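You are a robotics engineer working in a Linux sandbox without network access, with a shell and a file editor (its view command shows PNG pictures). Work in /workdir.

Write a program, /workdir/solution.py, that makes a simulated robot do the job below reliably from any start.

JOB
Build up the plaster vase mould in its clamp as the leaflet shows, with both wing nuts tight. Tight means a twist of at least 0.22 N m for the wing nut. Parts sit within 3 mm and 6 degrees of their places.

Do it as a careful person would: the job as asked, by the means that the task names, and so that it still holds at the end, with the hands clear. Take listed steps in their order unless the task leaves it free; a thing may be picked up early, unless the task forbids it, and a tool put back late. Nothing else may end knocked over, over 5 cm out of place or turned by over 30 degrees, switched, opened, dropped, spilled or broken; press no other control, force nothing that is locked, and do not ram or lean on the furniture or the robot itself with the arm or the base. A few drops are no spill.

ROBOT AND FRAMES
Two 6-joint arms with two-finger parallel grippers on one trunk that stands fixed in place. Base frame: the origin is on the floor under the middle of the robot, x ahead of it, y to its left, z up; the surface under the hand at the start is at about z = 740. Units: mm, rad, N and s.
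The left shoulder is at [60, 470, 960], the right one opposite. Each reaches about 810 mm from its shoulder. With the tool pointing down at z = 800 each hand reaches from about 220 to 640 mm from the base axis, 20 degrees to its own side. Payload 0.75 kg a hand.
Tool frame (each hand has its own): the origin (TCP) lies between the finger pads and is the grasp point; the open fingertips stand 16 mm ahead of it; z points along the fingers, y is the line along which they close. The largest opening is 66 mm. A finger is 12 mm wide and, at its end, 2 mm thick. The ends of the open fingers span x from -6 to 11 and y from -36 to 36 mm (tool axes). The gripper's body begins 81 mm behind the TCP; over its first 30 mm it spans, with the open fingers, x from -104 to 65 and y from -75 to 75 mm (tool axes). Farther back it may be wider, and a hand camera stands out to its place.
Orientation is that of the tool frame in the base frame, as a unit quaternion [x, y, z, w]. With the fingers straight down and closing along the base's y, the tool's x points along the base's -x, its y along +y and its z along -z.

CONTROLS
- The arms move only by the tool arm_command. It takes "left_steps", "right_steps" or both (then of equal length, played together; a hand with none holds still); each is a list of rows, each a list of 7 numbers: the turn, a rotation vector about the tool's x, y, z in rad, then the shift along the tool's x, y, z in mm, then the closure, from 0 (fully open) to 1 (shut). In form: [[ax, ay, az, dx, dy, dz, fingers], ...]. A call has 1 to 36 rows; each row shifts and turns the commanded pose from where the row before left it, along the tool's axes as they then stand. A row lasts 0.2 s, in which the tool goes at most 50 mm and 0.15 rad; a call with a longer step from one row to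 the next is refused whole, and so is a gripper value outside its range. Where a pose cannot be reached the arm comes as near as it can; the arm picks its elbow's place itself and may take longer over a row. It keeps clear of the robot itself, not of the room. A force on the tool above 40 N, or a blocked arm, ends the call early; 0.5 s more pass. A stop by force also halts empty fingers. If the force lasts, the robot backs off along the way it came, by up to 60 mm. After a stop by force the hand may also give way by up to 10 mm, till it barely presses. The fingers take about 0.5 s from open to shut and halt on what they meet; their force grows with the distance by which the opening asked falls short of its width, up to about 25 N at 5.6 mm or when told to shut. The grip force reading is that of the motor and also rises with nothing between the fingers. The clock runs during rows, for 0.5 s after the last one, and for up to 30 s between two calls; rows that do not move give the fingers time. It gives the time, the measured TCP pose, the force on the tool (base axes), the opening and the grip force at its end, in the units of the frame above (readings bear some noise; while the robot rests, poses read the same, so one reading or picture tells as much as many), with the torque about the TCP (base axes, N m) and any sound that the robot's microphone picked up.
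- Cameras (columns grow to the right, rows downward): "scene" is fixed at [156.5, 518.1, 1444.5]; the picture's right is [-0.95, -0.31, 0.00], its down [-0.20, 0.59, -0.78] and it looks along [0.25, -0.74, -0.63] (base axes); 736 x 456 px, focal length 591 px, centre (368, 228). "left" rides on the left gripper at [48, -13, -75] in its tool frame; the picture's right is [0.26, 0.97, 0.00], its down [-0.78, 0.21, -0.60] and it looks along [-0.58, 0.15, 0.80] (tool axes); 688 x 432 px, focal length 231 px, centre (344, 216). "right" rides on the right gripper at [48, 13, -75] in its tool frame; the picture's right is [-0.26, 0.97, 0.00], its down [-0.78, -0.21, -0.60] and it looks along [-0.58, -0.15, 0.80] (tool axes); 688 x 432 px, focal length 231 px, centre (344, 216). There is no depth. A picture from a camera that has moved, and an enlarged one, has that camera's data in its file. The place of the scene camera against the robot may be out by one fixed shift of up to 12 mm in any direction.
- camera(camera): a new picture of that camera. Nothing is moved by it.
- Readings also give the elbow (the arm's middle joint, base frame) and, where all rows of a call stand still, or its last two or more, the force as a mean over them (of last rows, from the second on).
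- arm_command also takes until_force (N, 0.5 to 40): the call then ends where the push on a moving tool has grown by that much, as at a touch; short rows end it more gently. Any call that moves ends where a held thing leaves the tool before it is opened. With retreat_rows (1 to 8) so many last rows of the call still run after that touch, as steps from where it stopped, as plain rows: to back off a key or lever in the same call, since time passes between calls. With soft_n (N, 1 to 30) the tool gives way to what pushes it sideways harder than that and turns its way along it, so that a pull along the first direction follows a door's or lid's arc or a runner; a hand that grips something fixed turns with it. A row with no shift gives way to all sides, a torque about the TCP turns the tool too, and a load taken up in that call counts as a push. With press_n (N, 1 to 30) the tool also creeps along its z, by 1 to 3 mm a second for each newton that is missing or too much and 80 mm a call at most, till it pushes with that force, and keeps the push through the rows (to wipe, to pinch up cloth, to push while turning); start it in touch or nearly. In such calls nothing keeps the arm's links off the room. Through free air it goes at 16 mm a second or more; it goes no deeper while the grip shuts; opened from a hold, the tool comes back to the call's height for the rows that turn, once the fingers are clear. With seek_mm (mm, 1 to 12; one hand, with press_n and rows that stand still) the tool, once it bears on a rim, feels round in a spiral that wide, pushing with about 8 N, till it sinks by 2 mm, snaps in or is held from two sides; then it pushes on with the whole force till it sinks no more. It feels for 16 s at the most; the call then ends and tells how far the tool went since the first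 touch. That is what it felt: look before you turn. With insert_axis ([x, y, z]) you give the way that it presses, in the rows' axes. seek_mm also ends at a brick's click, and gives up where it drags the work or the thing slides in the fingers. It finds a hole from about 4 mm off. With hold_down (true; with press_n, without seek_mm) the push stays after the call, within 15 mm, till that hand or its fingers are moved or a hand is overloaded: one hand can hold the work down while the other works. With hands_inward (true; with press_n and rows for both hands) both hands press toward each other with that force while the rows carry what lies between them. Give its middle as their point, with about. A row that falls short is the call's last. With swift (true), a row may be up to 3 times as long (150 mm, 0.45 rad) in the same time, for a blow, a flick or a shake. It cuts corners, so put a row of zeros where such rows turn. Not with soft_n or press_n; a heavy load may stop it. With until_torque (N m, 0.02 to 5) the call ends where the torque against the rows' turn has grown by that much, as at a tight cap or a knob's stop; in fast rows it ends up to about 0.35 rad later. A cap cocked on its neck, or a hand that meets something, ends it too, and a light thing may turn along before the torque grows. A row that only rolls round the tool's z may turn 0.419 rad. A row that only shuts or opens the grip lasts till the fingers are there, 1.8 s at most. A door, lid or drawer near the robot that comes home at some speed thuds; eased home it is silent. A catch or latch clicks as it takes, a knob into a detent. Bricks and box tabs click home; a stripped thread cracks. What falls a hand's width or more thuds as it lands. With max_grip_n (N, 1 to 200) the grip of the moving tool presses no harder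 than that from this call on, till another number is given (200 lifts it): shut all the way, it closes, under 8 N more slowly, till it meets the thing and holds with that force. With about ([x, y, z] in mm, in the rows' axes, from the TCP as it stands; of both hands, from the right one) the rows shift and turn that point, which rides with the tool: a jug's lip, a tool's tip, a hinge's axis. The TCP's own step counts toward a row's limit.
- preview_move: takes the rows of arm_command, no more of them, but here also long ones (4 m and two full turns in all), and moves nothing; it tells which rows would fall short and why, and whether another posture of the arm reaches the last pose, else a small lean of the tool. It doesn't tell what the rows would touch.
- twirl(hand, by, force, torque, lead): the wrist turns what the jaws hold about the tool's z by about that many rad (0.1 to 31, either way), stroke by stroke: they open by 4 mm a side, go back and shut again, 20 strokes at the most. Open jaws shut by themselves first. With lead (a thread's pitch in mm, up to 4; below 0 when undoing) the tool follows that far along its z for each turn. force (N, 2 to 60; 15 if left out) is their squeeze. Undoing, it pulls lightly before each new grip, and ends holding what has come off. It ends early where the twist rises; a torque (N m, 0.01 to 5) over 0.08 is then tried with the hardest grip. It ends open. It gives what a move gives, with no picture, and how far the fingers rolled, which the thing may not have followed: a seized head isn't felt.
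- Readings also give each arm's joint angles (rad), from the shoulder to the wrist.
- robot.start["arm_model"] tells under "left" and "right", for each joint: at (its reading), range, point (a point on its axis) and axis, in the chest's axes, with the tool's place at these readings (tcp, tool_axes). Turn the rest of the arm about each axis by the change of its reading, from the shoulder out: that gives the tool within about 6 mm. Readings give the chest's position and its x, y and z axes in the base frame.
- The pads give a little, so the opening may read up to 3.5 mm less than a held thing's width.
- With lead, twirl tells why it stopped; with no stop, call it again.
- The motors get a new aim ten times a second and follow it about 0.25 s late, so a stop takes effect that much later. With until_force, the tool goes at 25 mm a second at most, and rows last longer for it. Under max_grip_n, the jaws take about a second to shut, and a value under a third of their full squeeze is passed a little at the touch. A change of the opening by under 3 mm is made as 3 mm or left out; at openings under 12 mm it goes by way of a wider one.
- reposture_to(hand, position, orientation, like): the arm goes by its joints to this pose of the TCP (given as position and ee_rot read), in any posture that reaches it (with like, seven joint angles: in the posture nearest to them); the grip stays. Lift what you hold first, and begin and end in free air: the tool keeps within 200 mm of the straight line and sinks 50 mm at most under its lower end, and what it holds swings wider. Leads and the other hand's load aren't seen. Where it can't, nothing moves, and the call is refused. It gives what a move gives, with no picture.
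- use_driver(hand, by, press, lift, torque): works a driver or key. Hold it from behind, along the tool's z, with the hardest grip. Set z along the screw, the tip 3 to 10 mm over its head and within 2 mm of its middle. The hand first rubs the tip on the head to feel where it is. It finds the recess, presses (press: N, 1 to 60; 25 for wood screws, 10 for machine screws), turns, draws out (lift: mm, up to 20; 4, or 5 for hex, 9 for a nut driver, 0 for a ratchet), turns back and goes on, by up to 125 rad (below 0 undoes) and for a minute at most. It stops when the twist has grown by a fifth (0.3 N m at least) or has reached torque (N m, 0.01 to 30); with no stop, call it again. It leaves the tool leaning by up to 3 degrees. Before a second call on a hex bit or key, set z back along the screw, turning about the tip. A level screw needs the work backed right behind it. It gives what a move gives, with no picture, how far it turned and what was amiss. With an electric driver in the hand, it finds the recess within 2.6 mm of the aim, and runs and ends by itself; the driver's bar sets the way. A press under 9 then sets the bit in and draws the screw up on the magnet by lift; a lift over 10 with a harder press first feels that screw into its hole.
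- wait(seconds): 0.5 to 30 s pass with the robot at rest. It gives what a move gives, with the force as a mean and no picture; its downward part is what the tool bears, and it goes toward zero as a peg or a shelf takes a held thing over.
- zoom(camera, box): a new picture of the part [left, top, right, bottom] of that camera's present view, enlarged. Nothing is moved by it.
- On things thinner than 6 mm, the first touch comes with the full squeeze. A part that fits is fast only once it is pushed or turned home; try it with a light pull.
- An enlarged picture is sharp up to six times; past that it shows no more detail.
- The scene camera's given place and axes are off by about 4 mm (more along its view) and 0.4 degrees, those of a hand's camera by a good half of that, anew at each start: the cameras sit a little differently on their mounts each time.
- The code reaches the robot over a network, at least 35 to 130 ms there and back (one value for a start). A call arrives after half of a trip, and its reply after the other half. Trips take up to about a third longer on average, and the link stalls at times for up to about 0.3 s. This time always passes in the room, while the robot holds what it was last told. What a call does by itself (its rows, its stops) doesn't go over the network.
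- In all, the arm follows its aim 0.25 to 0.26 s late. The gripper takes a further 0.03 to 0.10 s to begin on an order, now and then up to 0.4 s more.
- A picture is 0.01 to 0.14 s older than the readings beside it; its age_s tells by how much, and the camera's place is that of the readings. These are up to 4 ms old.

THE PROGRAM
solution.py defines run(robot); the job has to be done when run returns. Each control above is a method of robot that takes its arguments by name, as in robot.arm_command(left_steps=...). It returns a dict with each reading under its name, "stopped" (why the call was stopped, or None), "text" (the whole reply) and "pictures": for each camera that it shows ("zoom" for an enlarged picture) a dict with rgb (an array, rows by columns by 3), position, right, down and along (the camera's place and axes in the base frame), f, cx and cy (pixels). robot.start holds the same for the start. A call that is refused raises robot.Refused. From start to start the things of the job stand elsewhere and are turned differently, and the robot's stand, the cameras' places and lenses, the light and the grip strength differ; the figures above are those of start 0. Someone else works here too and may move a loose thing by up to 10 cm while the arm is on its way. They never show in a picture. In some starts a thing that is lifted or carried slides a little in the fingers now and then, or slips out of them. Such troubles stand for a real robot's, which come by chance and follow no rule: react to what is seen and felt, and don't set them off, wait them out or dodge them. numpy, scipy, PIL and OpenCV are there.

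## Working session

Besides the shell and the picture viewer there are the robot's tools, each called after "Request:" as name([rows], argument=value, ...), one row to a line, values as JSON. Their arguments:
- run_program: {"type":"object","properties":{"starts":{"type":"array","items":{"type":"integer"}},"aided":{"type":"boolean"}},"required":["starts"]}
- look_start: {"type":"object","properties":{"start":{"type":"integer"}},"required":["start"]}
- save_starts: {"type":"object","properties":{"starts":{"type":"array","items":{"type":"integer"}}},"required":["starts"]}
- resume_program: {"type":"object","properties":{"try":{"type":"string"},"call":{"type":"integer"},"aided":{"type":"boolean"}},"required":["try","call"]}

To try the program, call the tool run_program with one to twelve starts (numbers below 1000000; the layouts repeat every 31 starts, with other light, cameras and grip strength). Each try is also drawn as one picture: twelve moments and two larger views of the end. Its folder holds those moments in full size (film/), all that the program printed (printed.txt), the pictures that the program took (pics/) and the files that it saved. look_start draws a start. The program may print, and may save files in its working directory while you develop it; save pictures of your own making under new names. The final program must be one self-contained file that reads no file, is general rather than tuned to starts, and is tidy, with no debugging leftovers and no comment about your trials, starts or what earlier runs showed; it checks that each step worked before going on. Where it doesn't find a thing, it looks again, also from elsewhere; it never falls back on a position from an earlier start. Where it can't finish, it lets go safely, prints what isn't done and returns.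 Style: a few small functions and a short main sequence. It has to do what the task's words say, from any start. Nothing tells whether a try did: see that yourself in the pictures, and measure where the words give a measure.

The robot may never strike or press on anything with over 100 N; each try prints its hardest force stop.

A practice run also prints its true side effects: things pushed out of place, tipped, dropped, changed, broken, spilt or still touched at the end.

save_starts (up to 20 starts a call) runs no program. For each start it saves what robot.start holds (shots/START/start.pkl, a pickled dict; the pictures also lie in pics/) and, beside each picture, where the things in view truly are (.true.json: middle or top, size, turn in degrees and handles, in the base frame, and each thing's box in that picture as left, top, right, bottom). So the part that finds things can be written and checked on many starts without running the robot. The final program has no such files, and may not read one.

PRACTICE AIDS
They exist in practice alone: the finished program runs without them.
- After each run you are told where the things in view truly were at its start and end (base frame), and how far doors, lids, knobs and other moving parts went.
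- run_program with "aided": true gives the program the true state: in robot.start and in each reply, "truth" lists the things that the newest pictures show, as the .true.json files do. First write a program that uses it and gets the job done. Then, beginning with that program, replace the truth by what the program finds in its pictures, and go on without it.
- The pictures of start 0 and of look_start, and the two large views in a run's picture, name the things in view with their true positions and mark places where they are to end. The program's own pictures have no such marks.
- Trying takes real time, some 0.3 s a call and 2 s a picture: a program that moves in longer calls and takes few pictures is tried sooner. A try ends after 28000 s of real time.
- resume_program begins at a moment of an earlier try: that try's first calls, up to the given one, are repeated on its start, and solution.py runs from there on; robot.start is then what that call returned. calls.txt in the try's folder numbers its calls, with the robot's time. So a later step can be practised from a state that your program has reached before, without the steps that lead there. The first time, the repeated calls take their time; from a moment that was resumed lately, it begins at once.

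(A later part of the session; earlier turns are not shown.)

```bash
cd /workdir; cat src/s4*.py src/s5*.py src/s6*.py
```

```text
# ----------------------------------------------------------------- vision

class View:
    """One picture, prepared for matching edges."""

    def __init__(self, picture):
        self.f, self.centre = picture["f"], np.array([picture["cx"], picture["cy"]]) - .5
        self.rgb = cv2.GaussianBlur(np.asarray(picture["rgb"], np.float32), (0, 0), .7) + 4
        self.image = 16 * np.sqrt(self.rgb)
        self.size = np.array(self.rgb.shape[1::-1])
        smooth = cv2.GaussianBlur(self.image, (0, 0), .8).clip(0, 255).astype(np.uint8)
        gx, gy = (cv2.Sobel(smooth, cv2.CV_32F, *d) for d in ((1, 0), (0, 1)))
        slope = np.arctan2(2 * (gx * gy).sum(2), (gx * gx - gy * gy).sum(2)) / 2 + PI / 2
        edge = cv2.Canny(smooth, 16, 28, L2gradient=True) > 0
        self.distance = np.array([cv2.distanceTransform(
            np.uint8(~(edge & (abs(wrap(slope - k * PI / 8, PI)) < .3))), cv2.DIST_L2, 3) for k in range(8)])

    def project(self, points):
        return self.f * points[..., :2] / np.maximum(points[..., 2:], 1) + self.centre

    def inside(self, pixels):
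        return ((pixels > 3) & (pixels < self.size - 4)).all(-1)

    def index(self, pixels):
        return tuple(np.moveaxis(np.clip(pixels + .5, 0, self.size - 1).astype(int), -1, 0)[::-1])

    def trace(self, shape, M, which):
        """Pixels of some edge points of a shape at camera poses M, and the edges' directions there."""
        pixels = self.project(apply(M, shape.points[which]))
        return pixels, self.project(apply(M, shape.points[which] + shape.along[which])) - pixels

    def closeness(self, shape, M, which, blur):
        """For each pose and edge point: from 0 to 1, how near an edge of the same direction lies."""
        pixels, along = self.trace(shape, M, which)
        slope = np.round(np.arctan2(along[..., 1], along[..., 0]) * 8 / PI).astype(int) % 8
        return self.inside(pixels) / (1 + (self.distance[(slope, *self.index(pixels))] / blur) ** 2)

    def match(self, shape, M, which, reach):
        """For each edge point: how many pixels off the nearest clear edge lies, how clear it is,
        and how that offset changes as the shape moves."""
        pixels, along = self.trace(shape, M, which)
        spacing = norm(along, axis=1) + 1e-9
        along /= spacing[:, None]
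        normal = along[:, ::-1] * [1, -1]
        k = np.arange(-reach - 1.5, reach + 1.6, .5)
        across = pixels[:, None] + k[:, None] * normal[:, None]
        profile = sum(cv2.remap(self.image, np.float32(across + s * along[:, None]), None, cv2.INTER_LINEAR,
                                borderMode=cv2.BORDER_REPLICATE) for s in (-1.5, 0, 1.5)) / 3
        step = norm(profile[:, 2:] - profile[:, :-2], axis=2) / 3 ** .5
        before, here, after, k = step[:, :-2], step[:, 1:-1], step[:, 2:], k[2:-2]
        merit = (here >= after) * (here > before) * (here > 2) * np.sqrt(np.minimum(here, 25))
        merit = merit * np.exp(-.5 * (k / (.6 * reach)) ** 2)
        best = np.arange(len(pixels)), merit.argmax(1)
        a, b, c = before[best], here[best], after[best]
        offset = k[best[1]] + .5 * np.clip(.5 * (a - c) / np.minimum(a - 2 * b + c, -1e-6), -1, 1)
        weight = (merit[best] > 0) * np.sqrt(np.minimum(b, 12) / 12) * np.minimum(1, spacing * shape.step / 4)
        P = apply(M, shape.points[which])
        pull = np.c_[normal, -(normal * P[:, :2]).sum(1) / P[:, 2]] * self.f / P[:, 2:] @ M[:3, :3]
        return offset, weight, np.c_[pull, np.cross(shape.points[which], pull)]


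def visible(view, shape, M, blockers):
    """Edge points of a shape that the picture shows. blockers are (shape, camera pose, margin)."""
    points = apply(M, shape.points)
    which = np.flatnonzero(shape.facing(inv(M)[:3, 3]) & (points[:, 2] > 20) & view.inside(view.project(points)))
    for other, N, margin in [(shape, M, -.15), *blockers]:
        back = inv(N)
        which = which[~other.hides(apply(back, points[which]), back[:3, 3], margin)]
    return which


def climb(view, shape, M, root, which):
    """Coarse search among the poses M @ pose(root @ u), with u of unit spread. Returns the best u."""
    random, best = np.random.default_rng(0), np.zeros((1, 6))
    pixels = view.trace(shape, M @ pose(np.vstack([np.zeros(6), root.T])), which[:60])[0]
    spread = np.sqrt(((pixels[1:] - pixels[0]) ** 2).sum((0, 2)).mean())
    width = 1.0
    while spread * width > 1.5:
        count = int(np.clip(150 * spread * width, 300, 4000))
        u = np.vstack([best, best[random.integers(len(best), size=count)] + width * random.normal(size=(count, 6))])
        score = view.closeness(shape, M @ pose(u @ root.T), which[:120], 1 + spread * width / 5).mean(1)
        best = u[np.argsort(.004 * (u * u).sum(1) - score)[:12]]
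        width /= 2
    return best[0]


def fit(view, shape, M, covariance, blockers):
    """Fits a shape, thought to lie at camera pose M. Returns the information matrix and vector
    for its offset from M, the fitted pose and the share of its edges found; or None if out of sight."""
    which = visible(view, shape, M, blockers)
    if len(which) < 25:
        return None
    root = np.linalg.cholesky(covariance + 1e-12 * np.eye(6))
    u = climb(view, shape, M, root, which)
    for reach in (4, 3, 2.5, 2, 2):
        found = M @ pose(root @ u)
        if reach in (4, 2.5):
            which = visible(view, shape, found, blockers)
            if len(which) < 25:
                return None
        offset, weight, J = view.match(shape, found, which, reach)
        support = np.mean((weight > 0) & (abs(offset) < 1.2))
        weight = weight / (1 + (offset / (.35 * reach)) ** 2) ** 2 / .5 ** 2
        H = J.T * weight @ J
        b = J.T @ (weight * offset) + H @ root @ u
        u = np.linalg.solve(root.T @ H @ root + np.eye(6), root.T @ b)
    trust = inv(np.eye(6) + H * np.repeat([.15, .0015], 3) ** 2)
    return trust @ H, trust @ b, M @ pose(root @ u), support


# ------------------------------------------------------------------ world

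LYING = shift(z=8.45) @ turn(X, PI / 2)


class Thing:
    """A part. Its pose is in the base frame, or in its holder's tool frame; None while it is lost."""

    def __init__(self, name, shape, rests=(np.eye(4),)):
        self.name, self.shape, self.rests = name, shape, rests
        self.pose = self.holder = self.slot = None
        self.support, self.placed = 0.0, False


class World:
    """What is known of the arms and the things, with one covariance for all of it."""

    def __init__(self, robot):
        self.robot = robot
        self.arms = [Arm(robot, side) for side in ("right", "left")]
        self.clamp, self.foot = Thing("clamp", clamp_shape()), Thing("foot piece", foot_shape())
        self.halves = [Thing("mould half", half_shape()) for _ in range(2)]
        self.band, self.collar = Thing("band", band_shape()), Thing("collar", collar_shape())
        self.bar, self.nuts = Thing("bar", bar_shape()), [Thing("wing nut", nut_shape(), [LYING, np.eye(4)]) for _ in range(2)]
        self.things = [self.clamp, self.bar, self.band, self.foot, *self.halves, self.collar, *self.nuts]
        self.fingers = Thing("fingers", None)
        start = 0
        for item in [*self.arms, *self.things, self.fingers]:
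            item.slot = np.arange(start, start + (len(Arm.SPREAD) if item in self.arms else 6))
            start += len(item.slot)
        self.covariance = np.diag(np.r_[Arm.SPREAD, Arm.SPREAD, np.zeros(start - 2 * len(Arm.SPREAD))] ** 2)
        self.back = 136
        self.last = {arm: arm.tool() for arm in self.arms}

    def put(self, thing, T, spread, holder=None):
        """Takes a thing to be at T, give or take spread (mm along, degrees about the outer axes)."""
        thing.pose, thing.holder = T, holder
        self.covariance[thing.slot, :] = self.covariance[:, thing.slot] = 0
        self.loosen(thing, spread)

    def loosen(self, thing, spread):
        """Allows for a thing having moved; one that is held turns about the fingertips."""
        root = np.diag(np.array(spread) * np.repeat([1, DEG], 3))
        if thing.holder:
            root[3:, :3] = np.cross(root[3:, 3:], thing.pose[:3, 3] - TIPS)
        self.covariance[np.ix_(thing.slot, thing.slot)] += root.T @ root

    def where(self, thing):
        return thing.holder.tool() @ thing.pose if thing.holder else thing.pose

    def camera(self, arm):
        return arm.tool() @ arm.lens @ pose(arm.error[Arm.MOUNT])

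    def relative(self, arm, thing):
        """A thing's pose before an arm's camera, and how it changes with the filter's state."""
        slots = np.r_[arm.slot, thing.slot]
        steps = 1e-5 * np.eye(len(slots) + 1, len(slots), -1)
        error = arm.error + steps[:, :-6]
        camera = arm.lens @ pose(error[:, Arm.MOUNT])
        M = inv(camera if thing.holder else arm.tool(error=error) @ camera) @ nudge(thing.pose, steps[:, -6:])
        G = np.zeros((6, len(self.covariance)))
        G[:, slots] = vector(inv(M[0]) @ M[1:]).T / 1e-5
        return M[0], G

    def blockers(self, arm, but=None):
        back = inv(self.camera(arm))
        found = [(t.shape, back @ self.where(t), .5) for t in self.things if t.pose is not None and t is not but]
        return found if but is self.fingers else [(finger_shape(arm.width), back @ arm.tool(), 1.5), *found]

    def measure(self, arm, view, thing):
        """Fits one thing in a picture and, if it is there, learns from it. None if it is out of sight."""
        M, G = self.relative(arm, thing)
        result = fit(view, thing.shape, M, G @ self.covariance @ G.T, self.blockers(arm, thing))
        if result is None:
            return None
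        H, b, _, thing.support = result
        if thing.support < .5:
            return False
        self.learn(G, H, b)
        return True

    def learn(self, G, H, b):
        P = self.covariance
        gain = P @ G.T @ inv(np.eye(6) + H @ G @ P @ G.T)
        P = P - gain @ H @ G @ P
        self.covariance, change = (P + P.T) / 2, gain @ b
        for other in self.arms:
            other.error += change[other.slot]
        for other in self.things:
            if other.pose is not None:
                other.pose = nudge(other.pose, change[other.slot])

    def moved(self, arm):
        """Lets the local part of an arm's error fade with the way since its last picture."""
        v = vector(inv(self.last[arm]) @ arm.tool())
        keep, slot = np.exp(-.05 - (norm(v[:3]) + 150 * norm(v[3:])) / 200), arm.slot[Arm.DRIFT]
        arm.error[Arm.DRIFT] *= keep
        self.covariance[slot, :] *= keep
        self.covariance[:, slot] *= keep
        self.covariance[slot, slot] += (1 - keep ** 2) * Arm.SPREAD[Arm.DRIFT] ** 2
        self.last[arm] = arm.tool()

    def see(self, arm, view):
        """Measures all that should be in a picture. Returns for each thing whether it was there."""
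        seen = {}
        if not arm.held:
            self.fingers.shape = finger_shape(arm.width)
            self.put(self.fingers, np.eye(4), [.1, .1, .1, .05, .05, .05], arm)
            seen[self.fingers] = self.measure(arm, view, self.fingers)
        for thing in self.things:
            if thing.pose is not None and thing.holder in (None, arm):
                seen[thing] = self.measure(arm, view, thing)
        return seen


# ----------------------------------------------------------------- search

class Shot:
    """A picture with its camera's pose, split by colour for searching."""

    def __init__(self, world, arm, zone):
        view = self.view = arm.view
        self.back = inv(world.camera(arm))
        self.anchor = None if world.clamp.pose is None else self.back @ world.clamp.pose
        self.open = ~self.cover(finger_shape(arm.width), self.back @ arm.tool())
        table = view.project(apply(self.back, lattice(zone, 10, TABLE)))
        table = view.index(table[view.inside(table) & self.open[view.index(table)]])
        level = np.median(view.rgb[table], 0) if len(table[0]) else view.rgb.mean((0, 1))
        r, g, b = np.moveaxis(np.log(view.rgb / level), 2, 0)
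        warm, green = r - b, g - (r + b) / 2
        self.colours = {"blue": warm < -.5, "wood": (abs(warm - .62) < .33) & (green < .13),
                        "brass": (warm > .5) & (green > .14), "plaster": (r + g + b > .6) & (abs(warm) < .22)}

    def cover(self, shape, M):
        mask = silhouette([self.view.project(apply(M, corners)) for corners in shape.corners], self.view.size[::-1])
        return cv2.dilate(mask, np.ones((5, 5))) > 0

    def focus(self, world, colour):
        """Prepares a search for a colour, leaving out the known things that have it."""
        if self.anchor is not None:
            self.back = self.anchor @ inv(world.clamp.pose)
        self.free = self.open.copy()
        for thing in world.things:
            if thing.shape.colour == colour and thing.pose is not None and not thing.holder:
                self.free &= ~self.cover(thing.shape, self.back @ thing.pose)
        self.mask = self.colours[colour] & self.free
        self.near = cv2.dilate(np.uint8(self.mask), np.ones((7, 7))) > 0

    def votes(self, shape, T, count, blur):
        """For each pose: how many of some edge points find an edge of the right colour, and how many could."""
        M, which = self.back @ T, slice(count)
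        eyes = -np.einsum("kji,kj->ki", M[:, :3, :3], M[:, :3, 3])
        pixels = self.view.project(apply(M, shape.points[which]))
        index = self.view.index(pixels)
        shown = shape.facing(eyes, which) & self.view.inside(pixels) & self.free[index]
        found = self.view.closeness(shape, M, which, blur) * (.4 + .6 * self.near[index])
        return np.array([(found * shown).sum(1), shown.sum(1)])


def silhouette(solids, size):
    mask = np.zeros(size, np.uint8)
    for pixels in solids:
        cv2.fillConvexPoly(mask, cv2.convexHull(np.int32(pixels.clip(-9999, 9999).round())), 1)
    return mask


def lattice(zone, step, z):
    (x0, y0), (x1, y1) = zone
    x, y = np.mgrid[x0:x1:step, y0:y1:step]
    return np.c_[x.ravel(), y.ravel(), np.full(x.size, z)]


def likely_places(shape, rest, shots, zone):
    """Poses on the table at which the pictures show a patch of a thing's colour and outline."""
    centre, step = apply(rest, shape.middle[None])[0], np.clip(shape.radius / 10, 3, 7)
    points = lattice(zone, step, TABLE + min(apply(rest, shape.wire)[:, 2].max(), shape.top))
    coloured, shown = np.zeros((2, len(points)))
    for shot in shots:
        pixels = shot.view.project(apply(shot.back, points))
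        inside, index = shot.view.inside(pixels), shot.view.index(pixels)
        coloured, shown = coloured + (inside & shot.mask[index]), shown + (inside & shot.free[index])
    share = (coloured / (shown + .3)).reshape(len(np.unique(points[:, 0])), -1)
    yaws = np.linspace(0, 2 * PI, int(max(24, shape.radius / 1.8)), endpoint=False)
    turned, n = turn(Z, yaws) @ shift(*-centre[:2]) @ rest, int(1.3 * shape.radius / step)
    stamps = [silhouette([apply(T, c)[:, 1::-1] / step + n for c in shape.corners], (2 * n + 1,) * 2) for T in turned]
    match = np.array([cv2.filter2D(share, -1, s - s.mean(), borderType=cv2.BORDER_CONSTANT) for s in stamps])
    yaw, place = np.divmod(np.argsort(-match, None)[:6000], len(points))
    return shift(*points[place, :2].T, TABLE) @ turned[yaw]


def search(world, thing, shots, zone):
    """The pose on the table that explains the pictures best, and its score from 0 to 1."""
    shape, random = thing.shape, np.random.default_rng(0)
    for shot in shots:
        shot.focus(world, shape.colour)
    T = np.concatenate([likely_places(shape, rest, shots, zone) for rest in thing.rests])
    for count, blur, keep, step in ((60, 3, 150, 3), (100, 2, 40, 1.5), (200, 1.5, 10, .8), (400, 1.2, 1, 0)):
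        found, shown = sum(shot.votes(shape, T, count, blur) for shot in shots)
        score = found / (shown + .06 * count)
        best = np.argsort(-score)[:keep]
        steps = random.normal(size=(16 * len(best), 6)) * step * [1, 1, 0, 0, 0, 1.5 / shape.radius]
        T = np.concatenate([T[best], nudge(np.repeat(T[best], 16, 0), steps)])
    return T[0], score.max()
```

```bash
cd /workdir; cat src/s7*.py src/s8*.py src/s9*.py
```

```text
# --------------------------------------------------------------- planning

Grasp = collections.namedtuple("Grasp", "pose width opening twist final cost")


def grasps(point, yaws, leans, width, opening, depth=5, twist=0, final=True, cost=0, frame=np.eye(4)):
    """Grasps whose fingertips go down to a point, with the lowest depth mm of their pads centred on it.
    The fingers close across the heading yaw and lean along it. With twist they come in askew and
    turn the thing as they close. Only a final grasp may put the thing in its place."""
    outline = np.array([[-16.1, 0, -24], [-1.7, 0, 16.44], [8, 0, 16.44], [16.1, 0, -24]])
    found = []
    for lean in turn(Y, PI - np.array(leans) * DEG):
        x, _, z = apply(lean, sample(outline[:-1], outline[1:], .5)[0]).T
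        x = x[z < z.min() + depth]
        poses = frame @ shift(*point) @ turn(Z, np.array(yaws) * DEG) @ shift(-(x.min() + x.max()) / 2, 0, -z.min()) @ lean
        found += [Grasp(T, width, opening, twist * DEG, final, cost) for T in poses]
    return found


def lying_nut_grasps(frame):
    loose = dict(depth=7, final=False, frame=frame)
    found = grasps((0, -16, 1.6), (-90, 90), [*range(-30, 31, 10), -50, -45, -40, 40, 45, 50], 38, 54, **loose)
    for side in (-1, 1):
        found += grasps((0, -5.5, 6.5), (90 + 90 * side,), LEANS, 11, 24, cost=2, **loose)
        for yaw in (-20, 20):
            found += grasps((0, -5.5, 9), (90 + 90 * side + yaw,), LEANS, 14, 30, cost=6, **loose)
        for yaw in (45, 65):
            found += grasps((5 * side, -9.7, 1.6), (yaw * side, yaw * side + 180), LEANS, 32, 48, cost=5, **loose)
    return found


AROUND, LEANS = range(0, 360, 15), range(-42, 43, 7)
GRASPS = {
    "foot piece": grasps((0, 0, 18.7), AROUND, LEANS, 36, 56),
    "mould half": [g for twist in (0, -15, 15, -30, 30) for g in grasps(
        (0, 22, 64.5), (0, 180), range(-30, 31, 5), 28, 42 + abs(twist) / 3, 9, twist, cost=abs(twist) / 8)]
    + [g for side in (-1, 1) for g in grasps(
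        (22.6 * side, 20.3, 62), (-48 * side, 180 - 48 * side), LEANS, 44, 58, 10, final=False, cost=8)],
    "band": [g for y in (-1, 1) for yaw in (-1, 1)
             for g in grasps((0, 52 * y, 3), [90 * yaw], y * yaw * np.arange(-40, -9, 5), 11.5, 30)],
    "collar": grasps((0, 0, 9), AROUND, LEANS, 54, OPEN, 6),
    "bar": grasps((0, 0, 2.8), (0, 180), range(-36, 37, 4), 46, 64),
    "wing nut": grasps((0, 0, 2.5), (0, 180), range(-28, 29, 4), 17, 32, 4)
    + lying_nut_grasps(inv(LYING)) + lying_nut_grasps(inv(LYING @ turn(Z, PI)))}
BODY = body_shape()


def obstacles(world, but=()):
    """(shape, pose) of all that a hand has to keep clear of."""
    found = [(t.shape, t.pose) for t in world.things if t.pose is not None and not t.holder and t not in but]
    if world.clamp.pose is not None:
        found.append((fence_shape(world.back), shift(*world.clamp.pose[:3, 3])))
    return found


def clearance(shape, T, others, limit=25.0):
    """For each pose of a shape, its distance from the nearest of the others, if under limit."""
    gaps = np.full(len(T), limit)
    for other, U in others:
        M = inv(U) @ T
        middle = apply(M, shape.middle[None])[:, 0]
        near = norm(middle - middle.clip(other.low, other.high), axis=1) < shape.radius + limit
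        if near.any():
            gaps[near] = np.min([gaps[near], other.gaps(apply(M[near], shape.wire), limit),
                                 shape.gaps(apply(inv(M[near]), other.wire), limit)], 0)
    return gaps


def arm_clearance(arm, T, others):
    """The same for the gripper's body and the forearm, and with the table."""
    _, elbow, wrist, _, _ = arm.frames(arm.joints(T)[0])
    forearm = np.linspace(elbow[:, :3, 3], wrist[:, :3, 3], 16, axis=1)
    gaps = [shape.gaps(apply(inv(U), forearm), 75) - 50 for shape, U in others]
    return np.min([clearance(BODY, T, others), apply(T, np.vstack(BODY.corners))[..., 2].min(-1) - TABLE, *gaps], 0)


def clear_of(T, up=40):
    """The pose from which the fingers come in to a grasp at T."""
    return shift(z=up) @ T @ shift(z=-15)


def strain(arm, T):
    """How awkward it is to work at the tool poses T; infinite if the arm cannot."""
    costs = np.full(T.shape[:-2], np.inf)
    upright = (T[..., 2, 2] < -.6) & ((T[..., 2, :3] @ np.vstack(BODY.corners).T).min(-1) + T[..., 2, 3] > TABLE)
    q, possible = arm.joints(T[upright])
    F, cost = arm.forward(q), 8 * (1 + T[upright][:, 2, 2])
    for q in (q, arm.inverse(clear_of(F))):
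        room = np.minimum(q - arm.low, arm.high - q)
        possible &= (room > [0, .02, .18, .1, .05, .1]).all(-1)
        cost += 2.5 * (np.maximum(0, 1 - room / [.3, .1, .55, 2.2, .4, .5]) ** 2).sum(-1)
    costs[upright] = np.where(possible, cost, np.inf)
    return costs


def crowding(arm, grasp, T, others, finger_room):
    """The cost of what stands near the hand while it works at T."""
    T = np.array([T, clear_of(T, 0), clear_of(T, 20), clear_of(T)])
    gap = min(arm_clearance(arm, T, others).min() + 2, clearance(finger_shape(grasp.opening), T, finger_room).min())
    return max(0, 40 / (gap + 1) - 2) if gap > 1 else np.inf


def free_spots(world, thing, others):
    """Poses on the table in which a thing could be set down."""
    points = lattice(world.clamp.pose[:2, 3] + [[-200, -200], [101, 261]], 42, TABLE)
    T = (shift(*points.T)[:, None] @ turn(Z, np.arange(12) * PI / 6)).reshape(-1, 4, 4)
    T = np.concatenate([T @ rest for rest in thing.rests[:2]])
    return T[clearance(thing.shape, T, others, 20.0) == 20]


def cheapest(cost, goals, direct):
    """The best chain of (stop, grasp) pairs from stop 0 to one of the next few, given the cost of each pair."""
    value = np.full(len(cost), np.inf)
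    for _ in range(4):
        value[:1 + goals] = [np.inf] + [0] * goals
        onward = cost + value[:, None] + 12
        value = (cost + onward.min(0)).min(1)
    chain, stop = [], 0
    while not 1 <= stop <= goals:
        first = 0 if direct or chain else 1 + goals
        total = cost[stop] + onward[first:].min(0)
        if not np.isfinite(total.min()) or len(chain) > 8:
            return []
        chain += [(stop, total.argmin()), (first + onward[first:, total.argmin()].argmin(), total.argmin())]
        stop = chain[-1][0]
    return chain


def plan(world, thing, goals, ahead=()):
    """The first leg of the best way to bring a thing to one of its goals, by way of the table if need be.
    If other parts are to go in first (ahead), it ends on the table. Returns the arm, the grasp,
    the thing's pose at the leg's end and whether that is a goal."""
    options = list(itertools.product(world.arms, GRASPS[thing.name]))
    now, loose = obstacles(world, [thing]), obstacles(world, [thing, *(t for t in world.things if t.placed)])
    for relay in (False, True)[bool(ahead):]:
        stops = np.array([thing.pose, *goals, *(free_spots(world, thing, now) if relay else [])])
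        T = stops[:, None] @ np.array([g.pose for _, g in options])
        T[0] = [entry(thing, g) for _, g in options]
        cost = np.hstack([strain(arm, part) for arm, part in zip(world.arms, np.split(T, 2, 1))])
        cost += [g.cost + 2 for _, g in options]
        cost[1:1 + len(goals), [not g.final for _, g in options]] = np.inf
        checked = set()
        while not checked.issuperset(chain := cheapest(cost, len(goals), not ahead)):
            for stop, k in set(chain) - checked:
                others = now + list(ahead) if stop else now
                cost[stop, k] += crowding(*options[k], T[stop, k], others, loose if 1 <= stop <= len(goals) else others) - 2
            checked.update(chain)
        if chain and (relay or sum(cost[pair] for pair in chain) < 18):
            stop, k = chain[1]
            return *options[k], stops[stop], stop <= len(goals)
    raise Trouble(f"found no way to move the {thing.name}")


def entry(thing, grasp):
    return thing.pose @ turn(Z, grasp.twist) @ grasp.pose


def eased(length):
    """Fractions of a way, slow at both ends, one for each row."""
    return (1 - np.cos(np.linspace(0, PI, int(np.ceil(length / 22)) + 2))) / 2


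def rising(arm, q, height):
    """Joint path that raises the hand from q, drawing it in where the arm would be too short."""
    T, wrist = arm.forward(q), arm.frames(q)[2][:3, 3] - arm.base[:3, 3]
    up = height * eased(height)
    reach = np.sqrt(np.maximum(max(norm(wrist), 590) ** 2 - (wrist[2] + up) ** 2, 0)) / norm(wrist[:2])
    path = arm.inverse(shift(*np.outer(wrist[:2], np.minimum(reach - 1, 0)), up) @ T)
    return np.clip(path, np.minimum(arm.low, q), np.maximum(arm.high, q))


def travel(world, arm, T):
    """Takes the hand to T: up, across and down, as high as it has to go."""
    q, possible = arm.joints(T)
    if not possible:
        raise Trouble(f"the {arm.side} arm does not reach")
    others = obstacles(world)

    def rated(path):
        U = arm.tool(path)
        gaps = [arm_clearance(arm, U, others) + 5, clearance(finger_shape(round(arm.width if arm.held else OPEN * (1 - arm.closure))), U, others)]
        if arm.held:
            gaps.append(clearance(arm.held.shape, U @ arm.held.pose, others))
        gaps = np.min(gaps, 0)
        return path, ((25 - gaps) ** 2).sum() / 10 + 1e4 * (gaps.min() < 0)

    heights = (0, 40, 80, 130, 190)
    ups, downs = ([rated(rising(arm, end, h)) for h in heights] for end in (arm.q, q))
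    best = None, 1e4
    for i, j in sorted(itertools.product(range(len(heights)), repeat=2), key=sum):
        (up, up_cost), (down, down_cost) = ups[i], downs[j]
        cost = up_cost + down_cost + (heights[i] + heights[j]) / 4
        if cost < best[1]:
            turned = down[-1] - up[-1]
            across, more = rated(up[-1] + turned * eased(norm(turned * [600, 600, 400, 250, 250, 250]))[:, None])
            if cost + more < best[1]:
                best = [*up[1:-1], *across, *down[-2::-1]], cost + more
    if best[0] is None:
        raise Trouble(f"found no clear way for the {arm.side} arm")
    arm.follow(best[0])

# ---------------------------------------------------------------- looking

def look(world, arm):
    """Takes a picture with an arm's camera and learns from it. Returns which things were there."""
    arm.view = View(world.robot.camera(camera=arm.side)["pictures"][arm.side])
    world.moved(arm)
    return world.see(arm, arm.view)


def park(world, arm):
    T = shift(230, 400 * arm.sign, 1080) @ turn(Y, PI)
    if norm((arm.tool() - T)[:3, 3]) > 70:
        travel(world, arm, T)


def call_up(world, arm):
    """Gets the other arm out of this one's way."""
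    park(world, world.arms[arm is world.arms[0]])


def view_from(world, arm, point, yaw, distance=370):
    """Points the camera at a place on the table, leaning as far as the reach demands."""
    eye = arm.lens[:3, 3] + distance * np.array([-.2, .05 * arm.sign, .98])
    T = shift(*point, TABLE) @ turn(Z, yaw) @ turn(Y, PI - np.arange(-5, 36, 5) * DEG) @ shift(*-eye)
    cost = strain(arm, T) + (25 - arm_clearance(arm, T, obstacles(world)))
    if cost.min() > 20:
        return False
    call_up(world, arm)
    travel(world, arm, T[cost.argmin()])
    return True


def bench(world):
    """The part of the table on which things may lie."""
    return world.clamp.pose[:2, 3] + [[-260, -330], [200, 330]]


def find_clamp(world):
    zone = np.array([[300, -300], [700, 250]])
    for y, arm in itertools.product((-30, -130, 70), world.arms):
        if view_from(world, arm, (470, y), -45 * DEG * arm.sign, 400):
            look(world, arm)
            T, score = search(world, world.clamp, [Shot(world, arm, zone)], zone)
            world.put(world.clamp, T @ turn(Z, PI * (np.sin(heading(T)) < 0)), [40, 40, .1, .05, .05, 10])
            world.learn(world.relative(arm, world.clamp)[1], np.diag(np.array([6, 6, 1e3, 9, 9, .04]) ** -2.), np.zeros(6))
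            if world.measure(arm, arm.view, world.clamp) and world.clamp.support > .65:
                return
            world.clamp.pose = None
    raise Trouble("the clamp was not found")


def locate(world, thing, shots):
    """Searches pictures for a thing; it stays as it was thought to be if they do not show it."""
    before, thing.pose = thing.pose, None
    T, score = search(world, thing, shots, bench(world))
    thing.pose = before
    if score > .32:
        world.put(thing, T, [4, 4, .2, .2, .2, 4])
    return score > .32


def survey(world, turned=0.0):
    """Looks over the table from both sides and searches for the things that are lost."""
    shots = []
    for arm in world.arms:
        for x, y, yaw in ((0, 0, -45), (-140, 190, 0), (90, 190, 0), (-20, 200, -60)):
            if view_from(world, arm, world.clamp.pose[:2, 3] + [x, y * arm.sign], yaw * DEG * arm.sign + turned):
                look(world, arm)
                shots.append(Shot(world, arm, bench(world)))
    for thing in world.things:
        if thing.pose is None and locate(world, thing, shots):
            x, y, z = (apply(thing.pose, thing.shape.wire) - world.clamp.pose[:3, 3]).T
            world.back = int(np.max((x - z / 2 + 10)[abs(y + 50) < 215], initial=world.back))


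# --------------------------------------------------------------- handling

def find_again(world, arm, thing):
    """Checks a loose thing's pose from close by; someone may have moved it."""
    world.loosen(thing, [1.5, 1.5, 0, 0, 0, 1.5])
    if look(world, arm)[thing] and thing.support > .6:
        return
    if not locate(world, thing, [Shot(world, arm, bench(world))]):
        thing.pose = None
    raise Trouble(f"the {thing.name} is not where it was")


def pick(world, arm, thing, grasp):
    call_up(world, arm)
    arm.closure = 1 - grasp.opening / OPEN
    travel(world, arm, clear_of(entry(thing, grasp)))
    find_again(world, arm, thing)
    arm.move(clear_of(entry(thing, grasp), 15))
    find_again(world, arm, thing)
    T = entry(thing, grasp)
    arm.move(clear_of(T, 0), T @ shift(z=-10))
    arm.trim(T @ shift(z=-10), TIPS, [1.5, 1.5, 3, .04, .04, .04])
    arm.move(T, step=4)
    arm.trim(T, TIPS, [1.2, 1.2, 1.2, .04, .04, .04], 3)
    held = inv(arm.tool()) @ thing.pose @ turn(Z, grasp.twist)
    arm.grip(0)
    if not -6 < arm.width - grasp.width < 4 + grasp.cost:
        let_go(arm, grasp.opening)
        raise Trouble(f"the fingers missed the {thing.name}")
    arm.held, thing.placed = thing, False
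    world.put(thing, held, [1.5, 1, 1.5, 2.5, 6, 3 + 2 * grasp.cost * (not grasp.final)], arm)
    arm.move(shift(z=35) @ arm.tool(), step=6)
    check_hold(world, arm)


def check_hold(world, arm, slide=.5):
    """Measures how the held thing sits in the fingers; it may have slid."""
    thing = arm.held
    for spread in (slide, 4):
        world.loosen(thing, spread * np.array([1, .3, 1, 1, 3, 1]))
        if look(world, arm)[thing] and thing.support > .6 or spread > slide and thing.support > .5:
            return
    raise Trouble(f"the {thing.name} does not show in the fingers")


def let_go(arm, opening):
    """Opens the fingers and backs out."""
    arm.held = None
    arm.grip(min(opening, OPEN))
    T = arm.tool()
    arm.move(clear_of(T, 0), clear_of(T), step=6)


def release(world, arm, T, spread):
    """Leaves the held thing at about T, and tells whether it shows there afterwards."""
    thing = arm.held
    world.put(thing, T, spread)
    let_go(arm, arm.width + 12)
    return look(world, arm)[thing]


def set_down(world, arm, grasp, spot):
    """Puts the held thing on the table."""
    thing = arm.held
    askew = heading(spot @ grasp.pose @ thing.pose @ inv(spot))
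    spot = inv(world.clamp.pose) @ nudge(spot, [0, 0, 0, 0, 0, askew])
    travel(world, arm, shift(z=30) @ world.clamp.pose @ spot @ inv(thing.pose))
    check_hold(world, arm)
    T = world.clamp.pose @ spot @ inv(thing.pose)
    arm.move(shift(z=8) @ T)
    arm.trim(shift(z=8) @ T, TIPS, [4, 4, 3, .02, .02, .06], 3)
    arm.move(shift(z=-2) @ T, step=3, touching=True)
    if not release(world, arm, world.clamp.pose @ spot, [3, 3, .2, .2, .2, 5]):
        find_again(world, arm, thing)


Seat = collections.namedtuple("Seat", "on places rim slack aside")


def insert(world, arm, seat, place):
    """Lowers the held thing into its seat. seat.rim above it, it has to be within seat.slack."""
    thing = arm.held

    def target(up, aside=1.0):
        return shift(z=up) @ seat.on() @ place @ shift(y=aside * seat.aside) @ inv(thing.pose)

    travel(world, arm, target(seat.rim + 22, max(1, seat.aside)))
    check_hold(world, arm)
    arm.move(target(seat.rim + 10))
    check_hold(world, arm)
    for attempt in range(4):
        arm.move(target(seat.rim + 4), step=3)
        for _ in range(3):
            arm.trim(target(seat.rim + 4), thing.pose[:3, 3], [seat.slack] * 2 + [2, .015, .015, .012])
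            check_hold(world, arm, .2)
            if abs(arm.offset(target(seat.rim + 4), thing.pose[:3, 3])[:2]).max() < 1.4 * seat.slack:
                break
        arm.move(target(-3), step=2.5, touching=True)
        if -arm.offset(target(0), thing.pose[:3, 3])[2] > 1.5:
            arm.move(*(shift(2 * np.cos(a), 2 * np.sin(a)) @ target(-4) for a in np.arange(12) * PI / 3), target(-4), touching=True)
        check_hold(world, arm)
        if -arm.offset(target(0), thing.pose[:3, 3])[2] < 2:
            break
        arm.move(target(seat.rim + 10))
    else:
        raise Trouble(f"the {thing.name} does not go into its place")
    if seat.aside:
        arm.move(target(-1, 0), step=1, touching=True)
        arm.trim(target(0, 0), thing.pose[:3, 3], [1, 1, 9, .1, .1, .03], 4)


def relay(world, thing, seat, ahead=()):
    """Brings a thing into a hand that can take it to its seat. Returns that arm and the place to go for.
    If other parts are to go in first, only moves it to where it can be had afterwards."""
    while True:
        arm, grasp, T, final = plan(world, thing, seat.on() @ seat.places, ahead)
        place = inv(seat.on()) @ T
        pick(world, arm, thing, grasp)
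        if final:
            return arm, place
        set_down(world, arm, grasp, seat.on() @ place)
        if ahead:
            return None


def fit_part(world, thing, seat):
    arm, place = relay(world, thing, seat)
    insert(world, arm, seat, place)
    release(world, arm, world.where(thing), [1.5, 1.5, 1.5, 1.5, 1.5, 2])
    thing.placed = True

# ------------------------------------------------------------------- job

def upright(world, *things):
    """A frame on the table with the clamp's axes, under the middle of some things."""
    return lambda: shift(*np.mean([t.pose[:2, 3] for t in things], 0) - world.clamp.pose[:2, 3]) @ world.clamp.pose


def steps(world):
    def places(z, count, x=0, first=0):
        return shift(x, 0, z) @ turn(Z, first + np.arange(count) * 2 * PI / count)

    far, near = sorted(world.halves, key=lambda t: -t.pose[0, 3])
    right, left = sorted(world.nuts, key=lambda t: t.pose[1, 3])
    clamp, foot, mould = upright(world, world.clamp), upright(world, world.foot), upright(world, far, near)
    return [(world.foot, Seat(clamp, places(18, 2), 8, .8, 0)),
            (far, Seat(foot, places(36, 1, first=PI), 10, .8, 2)),
            (near, Seat(foot, places(36, 1), 10, .8, 4)),
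            (world.band, Seat(mould, places(80.5, 2), 36, 1, 0)),
            (world.collar, Seat(mould, places(111, 24), 5, .7, 0)),
            (world.bar, Seat(clamp, places(140, 2), 22, .5, 0)),
            (right, Seat(clamp, places(159, 24, -ROD_X), 3, .5, 0)),
            (left, Seat(clamp, places(159, 24, ROD_X), 3, .5, 0))]
```

```bash
cd /workdir; cat dev/harness.py dev/x1.py dev/x2.py dev/off.py dev/tplan.py dev/mont.py dev/sub.py build.sh; head -20 /tmp/top.txt; nproc
```

```text
# ======================= development harness =======================
import pickle, time, os, sys, traceback
np.set_printoptions(precision=1, suppress=True, linewidth=220)
class Dbg: calls = 0; pics = 0; t0 = time.time(); f = None; truth = None; world = None
def log(*a):
    if Dbg.f is None: Dbg.f = open('log.txt', 'w')
    print('%3d' % Dbg.calls, *a, file=Dbg.f, flush=True)
class Spy:
    def __init__(s, robot): s.r = robot; s.start = robot.start; s.Refused = robot.Refused
    def __getattr__(s, name):
        f = getattr(s.r, name)
        def g(**k):
            Dbg.calls += 1
            r = f(**k)
            if r.get('pictures'): Dbg.pic = list(r['pictures'].values())[0]
            if r.get('truth'): Dbg.truth = r['truth']
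            if r.get('stopped'): log('STOPPED', name, r['stopped'])
            for l in r['text'].split('\n'):
                if 'sound' in l or 'heard' in l or 'short' in l or name in ('twirl',) and not l.startswith(('left', 'right', 'chest', 'clock')): log('TEXT', l[:200])
            return r
        return g
def fmt(v): return np.array2string(np.r_[v[:3], np.array(v[3:]) / DEG], separator=' ')
def overlay(w, arm, scale=1):
    v = arm.view; im = cv2.resize(np.uint8((v.rgb - 4).clip(0, 255)), None, fx=scale, fy=scale)
    for t in w.things:
        if t.pose is None or t.holder not in (None, arm): continue
        M = w.relative(arm, t)[0]; i = visible(v, t.shape, M, w.blockers(arm, t))
        for u in (v.project(apply(M, t.shape.points[i])) + .5) * scale - .5: cv2.circle(im, (int(u[0] * 8), int(u[1] * 8)), 4, (255, 0, 0), -1, cv2.LINE_AA, 3)
    return im
_look = look
def look(world, arm):
    before = arm.tool(); hb = arm.held.pose.copy() if arm.held else None
    state = pickle.dumps(snapshot(world))
    seen = _look(world, arm)
    os.makedirs('ov', exist_ok=True); cv2.imwrite('ov/%03d.jpg' % Dbg.calls, overlay(world, arm)[..., ::-1]); open('ov/%03d.pkl' % Dbg.calls, 'wb').write(state)
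    pickle.dump((arm.side, {**Dbg.pic, 'rgb': cv2.imencode('.png', np.asarray(Dbg.pic['rgb']))[1]}, Dbg.truth), open('ov/%03d.pic' % Dbg.calls, 'wb'))
    log('look', arm.side[0], ' '.join('%s%s%d' % (t.name[:2], '' if s else '!', 100 * t.support) for t, s in seen.items() if s is not None), 'dtool', fmt(arm.offset(before, TIPS)),
        '' if hb is None else 'dheld' + fmt(vector(inv(hb) @ arm.held.pose)))
    return seen
def snapshot(w):
    return dict(arms=[{k: (v if k != 'held' or v is None else w.things.index(v)) for k, v in a.__dict__.items() if k not in ('robot', 'view', 'reply')} for a in w.arms],
                things=[{k: (v if k != 'holder' or v is None else w.arms.index(v)) for k, v in t.__dict__.items() if k not in ('shape', 'rests')} for t in w.things],
                cov=w.covariance, last=[w.last[a] for a in w.arms], back=w.back, calls=Dbg.calls)
def restore(w, s):
    for a, d in zip(w.arms, s['arms']):
        a.__dict__.update(d); a.held = None if d['held'] is None else w.things[d['held']]
    for t, d in zip(w.things, s['things']):
        t.__dict__.update(d); t.holder = None if d['holder'] is None else w.arms[d['holder']]
    w.covariance, w.back, Dbg.calls = s['cov'], s['back'], s['calls']; w.last = dict(zip(w.arms, s['last']))
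def traced(name, show=lambda *a, **k: '', after=lambda r, *a, **k: None, owner=None):
    f = getattr(owner, name) if owner else globals()[name]
    def g(*a, **k):
        s = show(*a, **k)
        if s is not None: log(name.upper(), s, 't%d' % (time.time() - Dbg.t0))
        r = f(*a, **k); s = after(r, *a, **k)
        if s is not None: log(' ', name, s)
        return r
    if owner: setattr(owner, name, g)
    else: globals()[name] = g
def rel(w, t): return fmt(np.r_[(inv(w.clamp.pose) @ w.where(t))[:3, 3], vector(inv(w.clamp.pose) @ w.where(t))[3:]])
none = lambda *a, **k: None
traced('pick', lambda w, a, t, g: '%s %s w%g lean %d tw %d at %s' % (a.side, t.name, g.width, np.arccos(-entry(t, g)[2, 2]) / DEG, g.twist / DEG, rel(w, t)), lambda r, w, a, t, g: 'in hand vs plan ' + fmt(vector(g.pose @ t.pose)))
traced('set_down'); traced('insert', after=lambda r, w, a, *_: rel(w, a.held)); traced('survey'); traced('find_clamp')
traced('travel', none, lambda r, w, a, T: fmt(a.offset(T, TIPS)))
traced('locate', none, lambda r, w, t, s: '%s %s %s' % (t.name, r, rel(w, t) if r else ''))
traced('search', none, lambda r, w, t, *a: '%s %.2f' % (t.name, r[1]))
traced('release', none, lambda r, w, a, *_: ' '.join(t.name[:2] + rel(w, t) for t in w.things[1:] if t.pose is not None and norm((t.pose - w.clamp.pose)[:2, 3]) < 90))
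traced('move', none, lambda r, a, *P, **k: '%s miss %s F %s' % ('touch' if k.get('touching') else '', fmt(a.offset(P[-1], a.held.pose[:3, 3] if a.held else TIPS)), np.array(a.reply[a.side + '_force'])), Arm)
traced('trim', none, lambda r, a, T, p, *_: '%s %s' % (r, fmt(a.offset(T, p))), Arm)
traced('grip', none, lambda r, a, o, *_, **k: '%g -> %.1f %.1fN' % (o, a.width, a.reply[a.side + '_finger_force']), Arm)
def save(w):
    pickle.dump(snapshot(w), open('state%03d.pkl' % Dbg.calls, 'wb')); log('SAVED', Dbg.calls)
def run(robot):
    w = World(Spy(robot))
    try:
        find_clamp(w); survey(w); save(w)
        for thing, seat in steps(w)[:6]:
            for attempt in range(3):
                try:
                    if thing.pose is None: survey(w)
                    fit_part(w, thing, seat); break
                except Trouble as t:
                    log('TROUBLE', t); print(t)
                    if any(a.held for a in w.arms): raise
            save(w)
    except Exception:
        log(traceback.format_exc()); print(traceback.format_exc()[-300:])
def nutlog(w, arm, what):
    n = arm.held; s = arm.side
    log('NUT', what, rel(w, n) if n else '', 'F', np.array(arm.reply[s + '_force']), 'Tq', (100 * np.array(arm.reply[s + '_ft_torque'])).round(), 'w', arm.width, 'roll %.2f' % arm.q[5])
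def run(robot):
    w = World(Spy(robot))
    try:
        find_clamp(w); survey(w); save(w)
        S = steps(w); thing, seat = min(S[6:], key=lambda s: s[0].pose[0, 3])
        arm, place = relay(w, thing, seat); save(w)
        insert(w, arm, seat, place); save(w); nutlog(w, arm, 'on')
        for k in range(8):
            P = seat.on() @ shift(*place[:3, 3]); T = arm.tool()
            T0 = shift(z=-4) @ seat.on() @ place @ inv(thing.pose) if k == 0 else T0
            U = P @ turn(Z, -np.arange(k * 5 + 1, k * 5 + 6) * 9 * DEG) @ inv(P) @ T0
            if not arm.joints(U)[1].all(): break
            arm.follow(arm.joints(U)[0], touching=True); nutlog(w, arm, 'turned %d' % (45 * k + 45))
        check_hold(w, arm); nutlog(w, arm, 'seen'); save(w)
        arm.move(shift(z=6) @ arm.tool(), step=2, touching=True); nutlog(w, arm, 'pulled'); check_hold(w, arm); nutlog(w, arm, 'seen')
    except Exception:
        log(traceback.format_exc()); print(traceback.format_exc()[-300:])
import pickle,sys,time,glob,os
from PIL import Image
for f in sorted(glob.glob('/workdir/src/s[0-9]*.py')): exec(compile(open(f).read(),f,'exec'))
exec(open('/workdir/dev/truth.py').read())
np.set_printoptions(precision=2,suppress=True,linewidth=200)
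class Rb:
    def __init__(s,start): s.start=start
def overlay(w,arm,pic,scale=1,extra=()):
    v=View(pic); im=cv2.resize(np.asarray(pic['rgb']),None,fx=scale,fy=scale,interpolation=cv2.INTER_CUBIC)
    for t in [*w.things,w.fingers]:
        if t.pose is None or t.holder not in (None,arm): continue
        M=w.relative(arm,t)[0]; i=visible(v,t.shape,M,w.blockers(arm,t))
        for u in (v.project(apply(M,t.shape.points[i]))+.5)*scale-.5: cv2.circle(im,(int(u[0]*8),int(u[1]*8)),4,(255,0,0),-1,cv2.LINE_AA,3)
    return im
def grid(ims,out,cols=2):
    ims=list(ims)+[ims[0]*0]*(-len(ims)%cols)
    Image.fromarray(np.vstack([np.hstack(ims[i:i+cols]) for i in range(0,len(ims),cols)])).save(out)
exec(open('/workdir/dev/harness.py').read().split('_look = look')[0].split('def overlay')[0])
exec('def snapshot'+open('/workdir/dev/harness.py').read().split('def snapshot')[1].split('def traced')[0])
import json
START=pickle.load(open('/workdir/runs/009_start1/log.pkl','rb'))['start']
def load_pic(path):
    j=json.load(open(path[:-4]+'.json')); j['rgb']=np.array(Image.open(path).convert('RGB')); return j
def at(run,call,see=True):
    """world as it was at the look of that call"""
    w=World(Rb(START)); restore(w,pickle.load(open(f'/workdir/runs/{run}/ov/{call:03d}.pkl','rb')))
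    f=f'/workdir/runs/{run}/ov/{call:03d}'
    if os.path.exists(f+'.pic'):
        side,pic,w.truth=pickle.load(open(f+'.pic','rb')); pic['rgb']=cv2.imdecode(pic['rgb'],1); arm=w.arms[side=='left']
    else:
        l=[l for l in open(f'/workdir/runs/{run}/log.txt') if l.startswith('%3d look'%call)][0]; arm=w.arms[l.split()[2]=='l']
        pic=load_pic(f'/workdir/runs/{run}/pics/000_{arm.side}.png'); pic['rgb']=np.array(Image.open(f+'.jpg'))
    arm.view=View(pic); w.moved(arm)
    if see: w.see(arm,arm.view)
    return w,arm,pic
exec(open('/workdir/dev/off.py').read())
L=pickle.load(open('/workdir/runs/009_start1/log.pkl','rb'))
def why(w,t):
    out=[]
    for arm in w.arms:
        G=GRASPS[t.name]; E=np.array([entry(t,g) for g in G]); c=strain(arm,E); ok=np.flatnonzero(np.isfinite(c)); best=(-99,'')
        for k in ok:
            U=E[k]; U=np.array([U, clear_of(U,0),clear_of(U,20),clear_of(U)])
            names=[o.name for o in w.things if o is not t]+['fence']; r=[]
            for n,o in zip(names,obstacles(w,[t])):
                r+=[(arm_clearance(arm,U,[o]).min()+2,'body-'+n),(clearance(finger_shape(G[k].opening),U,[o]).min(),'fing-'+n)]
            m=min(r)
            if m[0]>best[0]: best=(round(float(m[0]),1),m[1],int(lean(U[0])),round(float(c[k]),1))
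        out.append((arm.side[0],len(ok),*best))
    return str(out)
def lean(T): return np.arccos(-T[2,2])/DEG
for st in map(int,sys.argv[1:]):
    w=World(Rb(L['start'])); put_truth(w,st); C=w.clamp.pose; t0=time.time(); out=''
    for t in w.things[1:]:
        P=apply(t.pose,t.shape.wire)-C[:3,3]; P=P[(P[:,1]>-265)&(P[:,1]<165)]
        if len(P): w.back=max(w.back,int((P[:,0]-.5*P[:,2]).max()+10))
    sym=lambda z:[C@shift(z=z)@turn(Z,a) for a in (0,PI)]
    nutg=lambda s:[C@shift(s*82,0,159)@turn(Z,a) for a in np.arange(24)*PI/12]
    w.halves.sort(key=lambda t:-t.pose[0,3]); w.nuts.sort(key=lambda t:-t.pose[1,3])
    jobs=[(w.foot,sym(18)),(w.halves[0],sym(36)[1:]),(w.halves[1],sym(36)[:1]),(w.band,sym(80.5)),(w.collar,[C@shift(z=111)@turn(Z,a) for a in np.arange(24)*PI/12]),(w.bar,sym(140)),(w.nuts[0],nutg(1)),(w.nuts[1],nutg(-1))]
    def leg(t,goals,ahead=()):
        global out
        try: arm,g,T,done=plan(w,t,goals,ahead)
        except Trouble: out+=' FAIL'+why(w,t); return None
        out+=' %s%d/%d'%(arm.side[0],lean(t.pose@g.pose),lean(T@g.pose))+('t%d'%(g.twist/DEG) if g.twist else '')+{11:'h',14:'H',32:'D',44:'C'}.get(g.width,''); t.pose=T
        return done
    for i,(t,goals) in enumerate(jobs):
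        if i==3 or i==1: 
          for j,(u,gg) in enumerate(jobs):
            d=u.pose[:2,3]-C[:2,3]
            if i==1 and j>3 and d[0]>50 and abs(d[1])<190: out+='|*'+u.name[:2]; leg(u,gg,[(a.shape,b[0]) for a,b in jobs[1:min(j,6)]])
        out+='|'+t.name[:2]
        for _ in range(4):
            r=leg(t,goals)
            if r is None: t.pose=goals[0]
            if r!=False: break
        t.placed=True
    print(st,w.back,out,round(time.time()-t0),flush=True)
import sys
from PIL import Image, ImageDraw
def mont(files, out, cols=2, scale=1.0, rot=False):
    ims=[Image.open(f).convert('RGB') for f in files]
    w=int(max(i.width for i in ims)*scale); h=int(max(i.height for i in ims)*scale)
    rows=(len(ims)+cols-1)//cols
    W=Image.new('RGB',(w*cols,h*rows))
    for k,i in enumerate(ims):
        if rot: i=i.rotate(180)
        i=i.resize((int(i.width*scale),int(i.height*scale)),Image.LANCZOS)
        ImageDraw.Draw(i).text((3,3),files[k].split('/')[-1],fill=(255,255,0))
        W.paste(i,((k%cols)*w,(k//cols)*h))
    W.save(out)
if __name__=='__main__':
    a=sys.argv[1:]
    rot=False
    if a[0]=='-r': rot=True; a=a[1:]
    mont(a[3:],a[0],int(a[1]),float(a[2]),rot)
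def sub(f,*pairs):
    f='/workdir/'+f; s=open(f).read()
    for a,b in zip(pairs[::2],pairs[1::2]):
        assert a in s,(f,a); s=s.replace(a,b)
    open(f,'w').write(s)
def between(f,a,b,new):
    f='/workdir/'+f; s=open(f).read(); i=s.index(a); j=s.index(b,i) if b else len(s)
    open(f,'w').write(s[:i]+new+s[j:])
#!/bin/bash
cd /workdir; cat src/s[0-9]*.py "$@" > solution.py; python3 -c "import ast;ast.parse(open('solution.py').read())"; python3 -m pyflakes solution.py 2>/dev/null | head; wc -l solution.py
top - 18:14:06 up  2:17,  0 users,  load average: 0.12, 0.13, 0.37
Tasks: 91 total, 1 running, 90 sleep, 0 d-sleep, 0 stopped, 0 zombie
%Cpu(s):  0.0 us,  2.4 sy,  0.0 ni, 97.6 id,  0.0 wa,  0.0 hi,  0.0 si,  0.0 st 
MiB Mem :   3984.7 total,   3020.3 free,    842.6 used,    341.3 buff/cache     
MiB Swap:      0.0 total,      0.0 free,      0.0 used.   3142.2 avail Mem 

  PID USER      PR  NI    VIRT    RES    SHR S  %CPU  %MEM     TIME+ COMMAND
    1 root      10 -10   65652  13920   9148 S   0.0   0.3   0:29.70 process_a+
    2 root      20   0       0      0      0 S   0.0   0.0   0:00.03 kthreadd
    3 root      20   0       0      0      0 S   0.0   0.0   0:00.00 pool_work+
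    4 root       0 -20       0      0      0 I   0.0   0.0   0:00.00 kworker/R+
    5 root       0 -20       0      0      0 I   0.0   0.0   0:00.00 kworker/R+
    6 root       0 -20       0      0      0 I   0.0   0.0   0:00.00 kworker/R+
    7 root       0 -20       0      0      0 I   0.0   0.0   0:00.00 kworker/R+
    8 root       0 -20       0      0      0 I   0.0   0.0   0:00.00 kworker/R+
2
```

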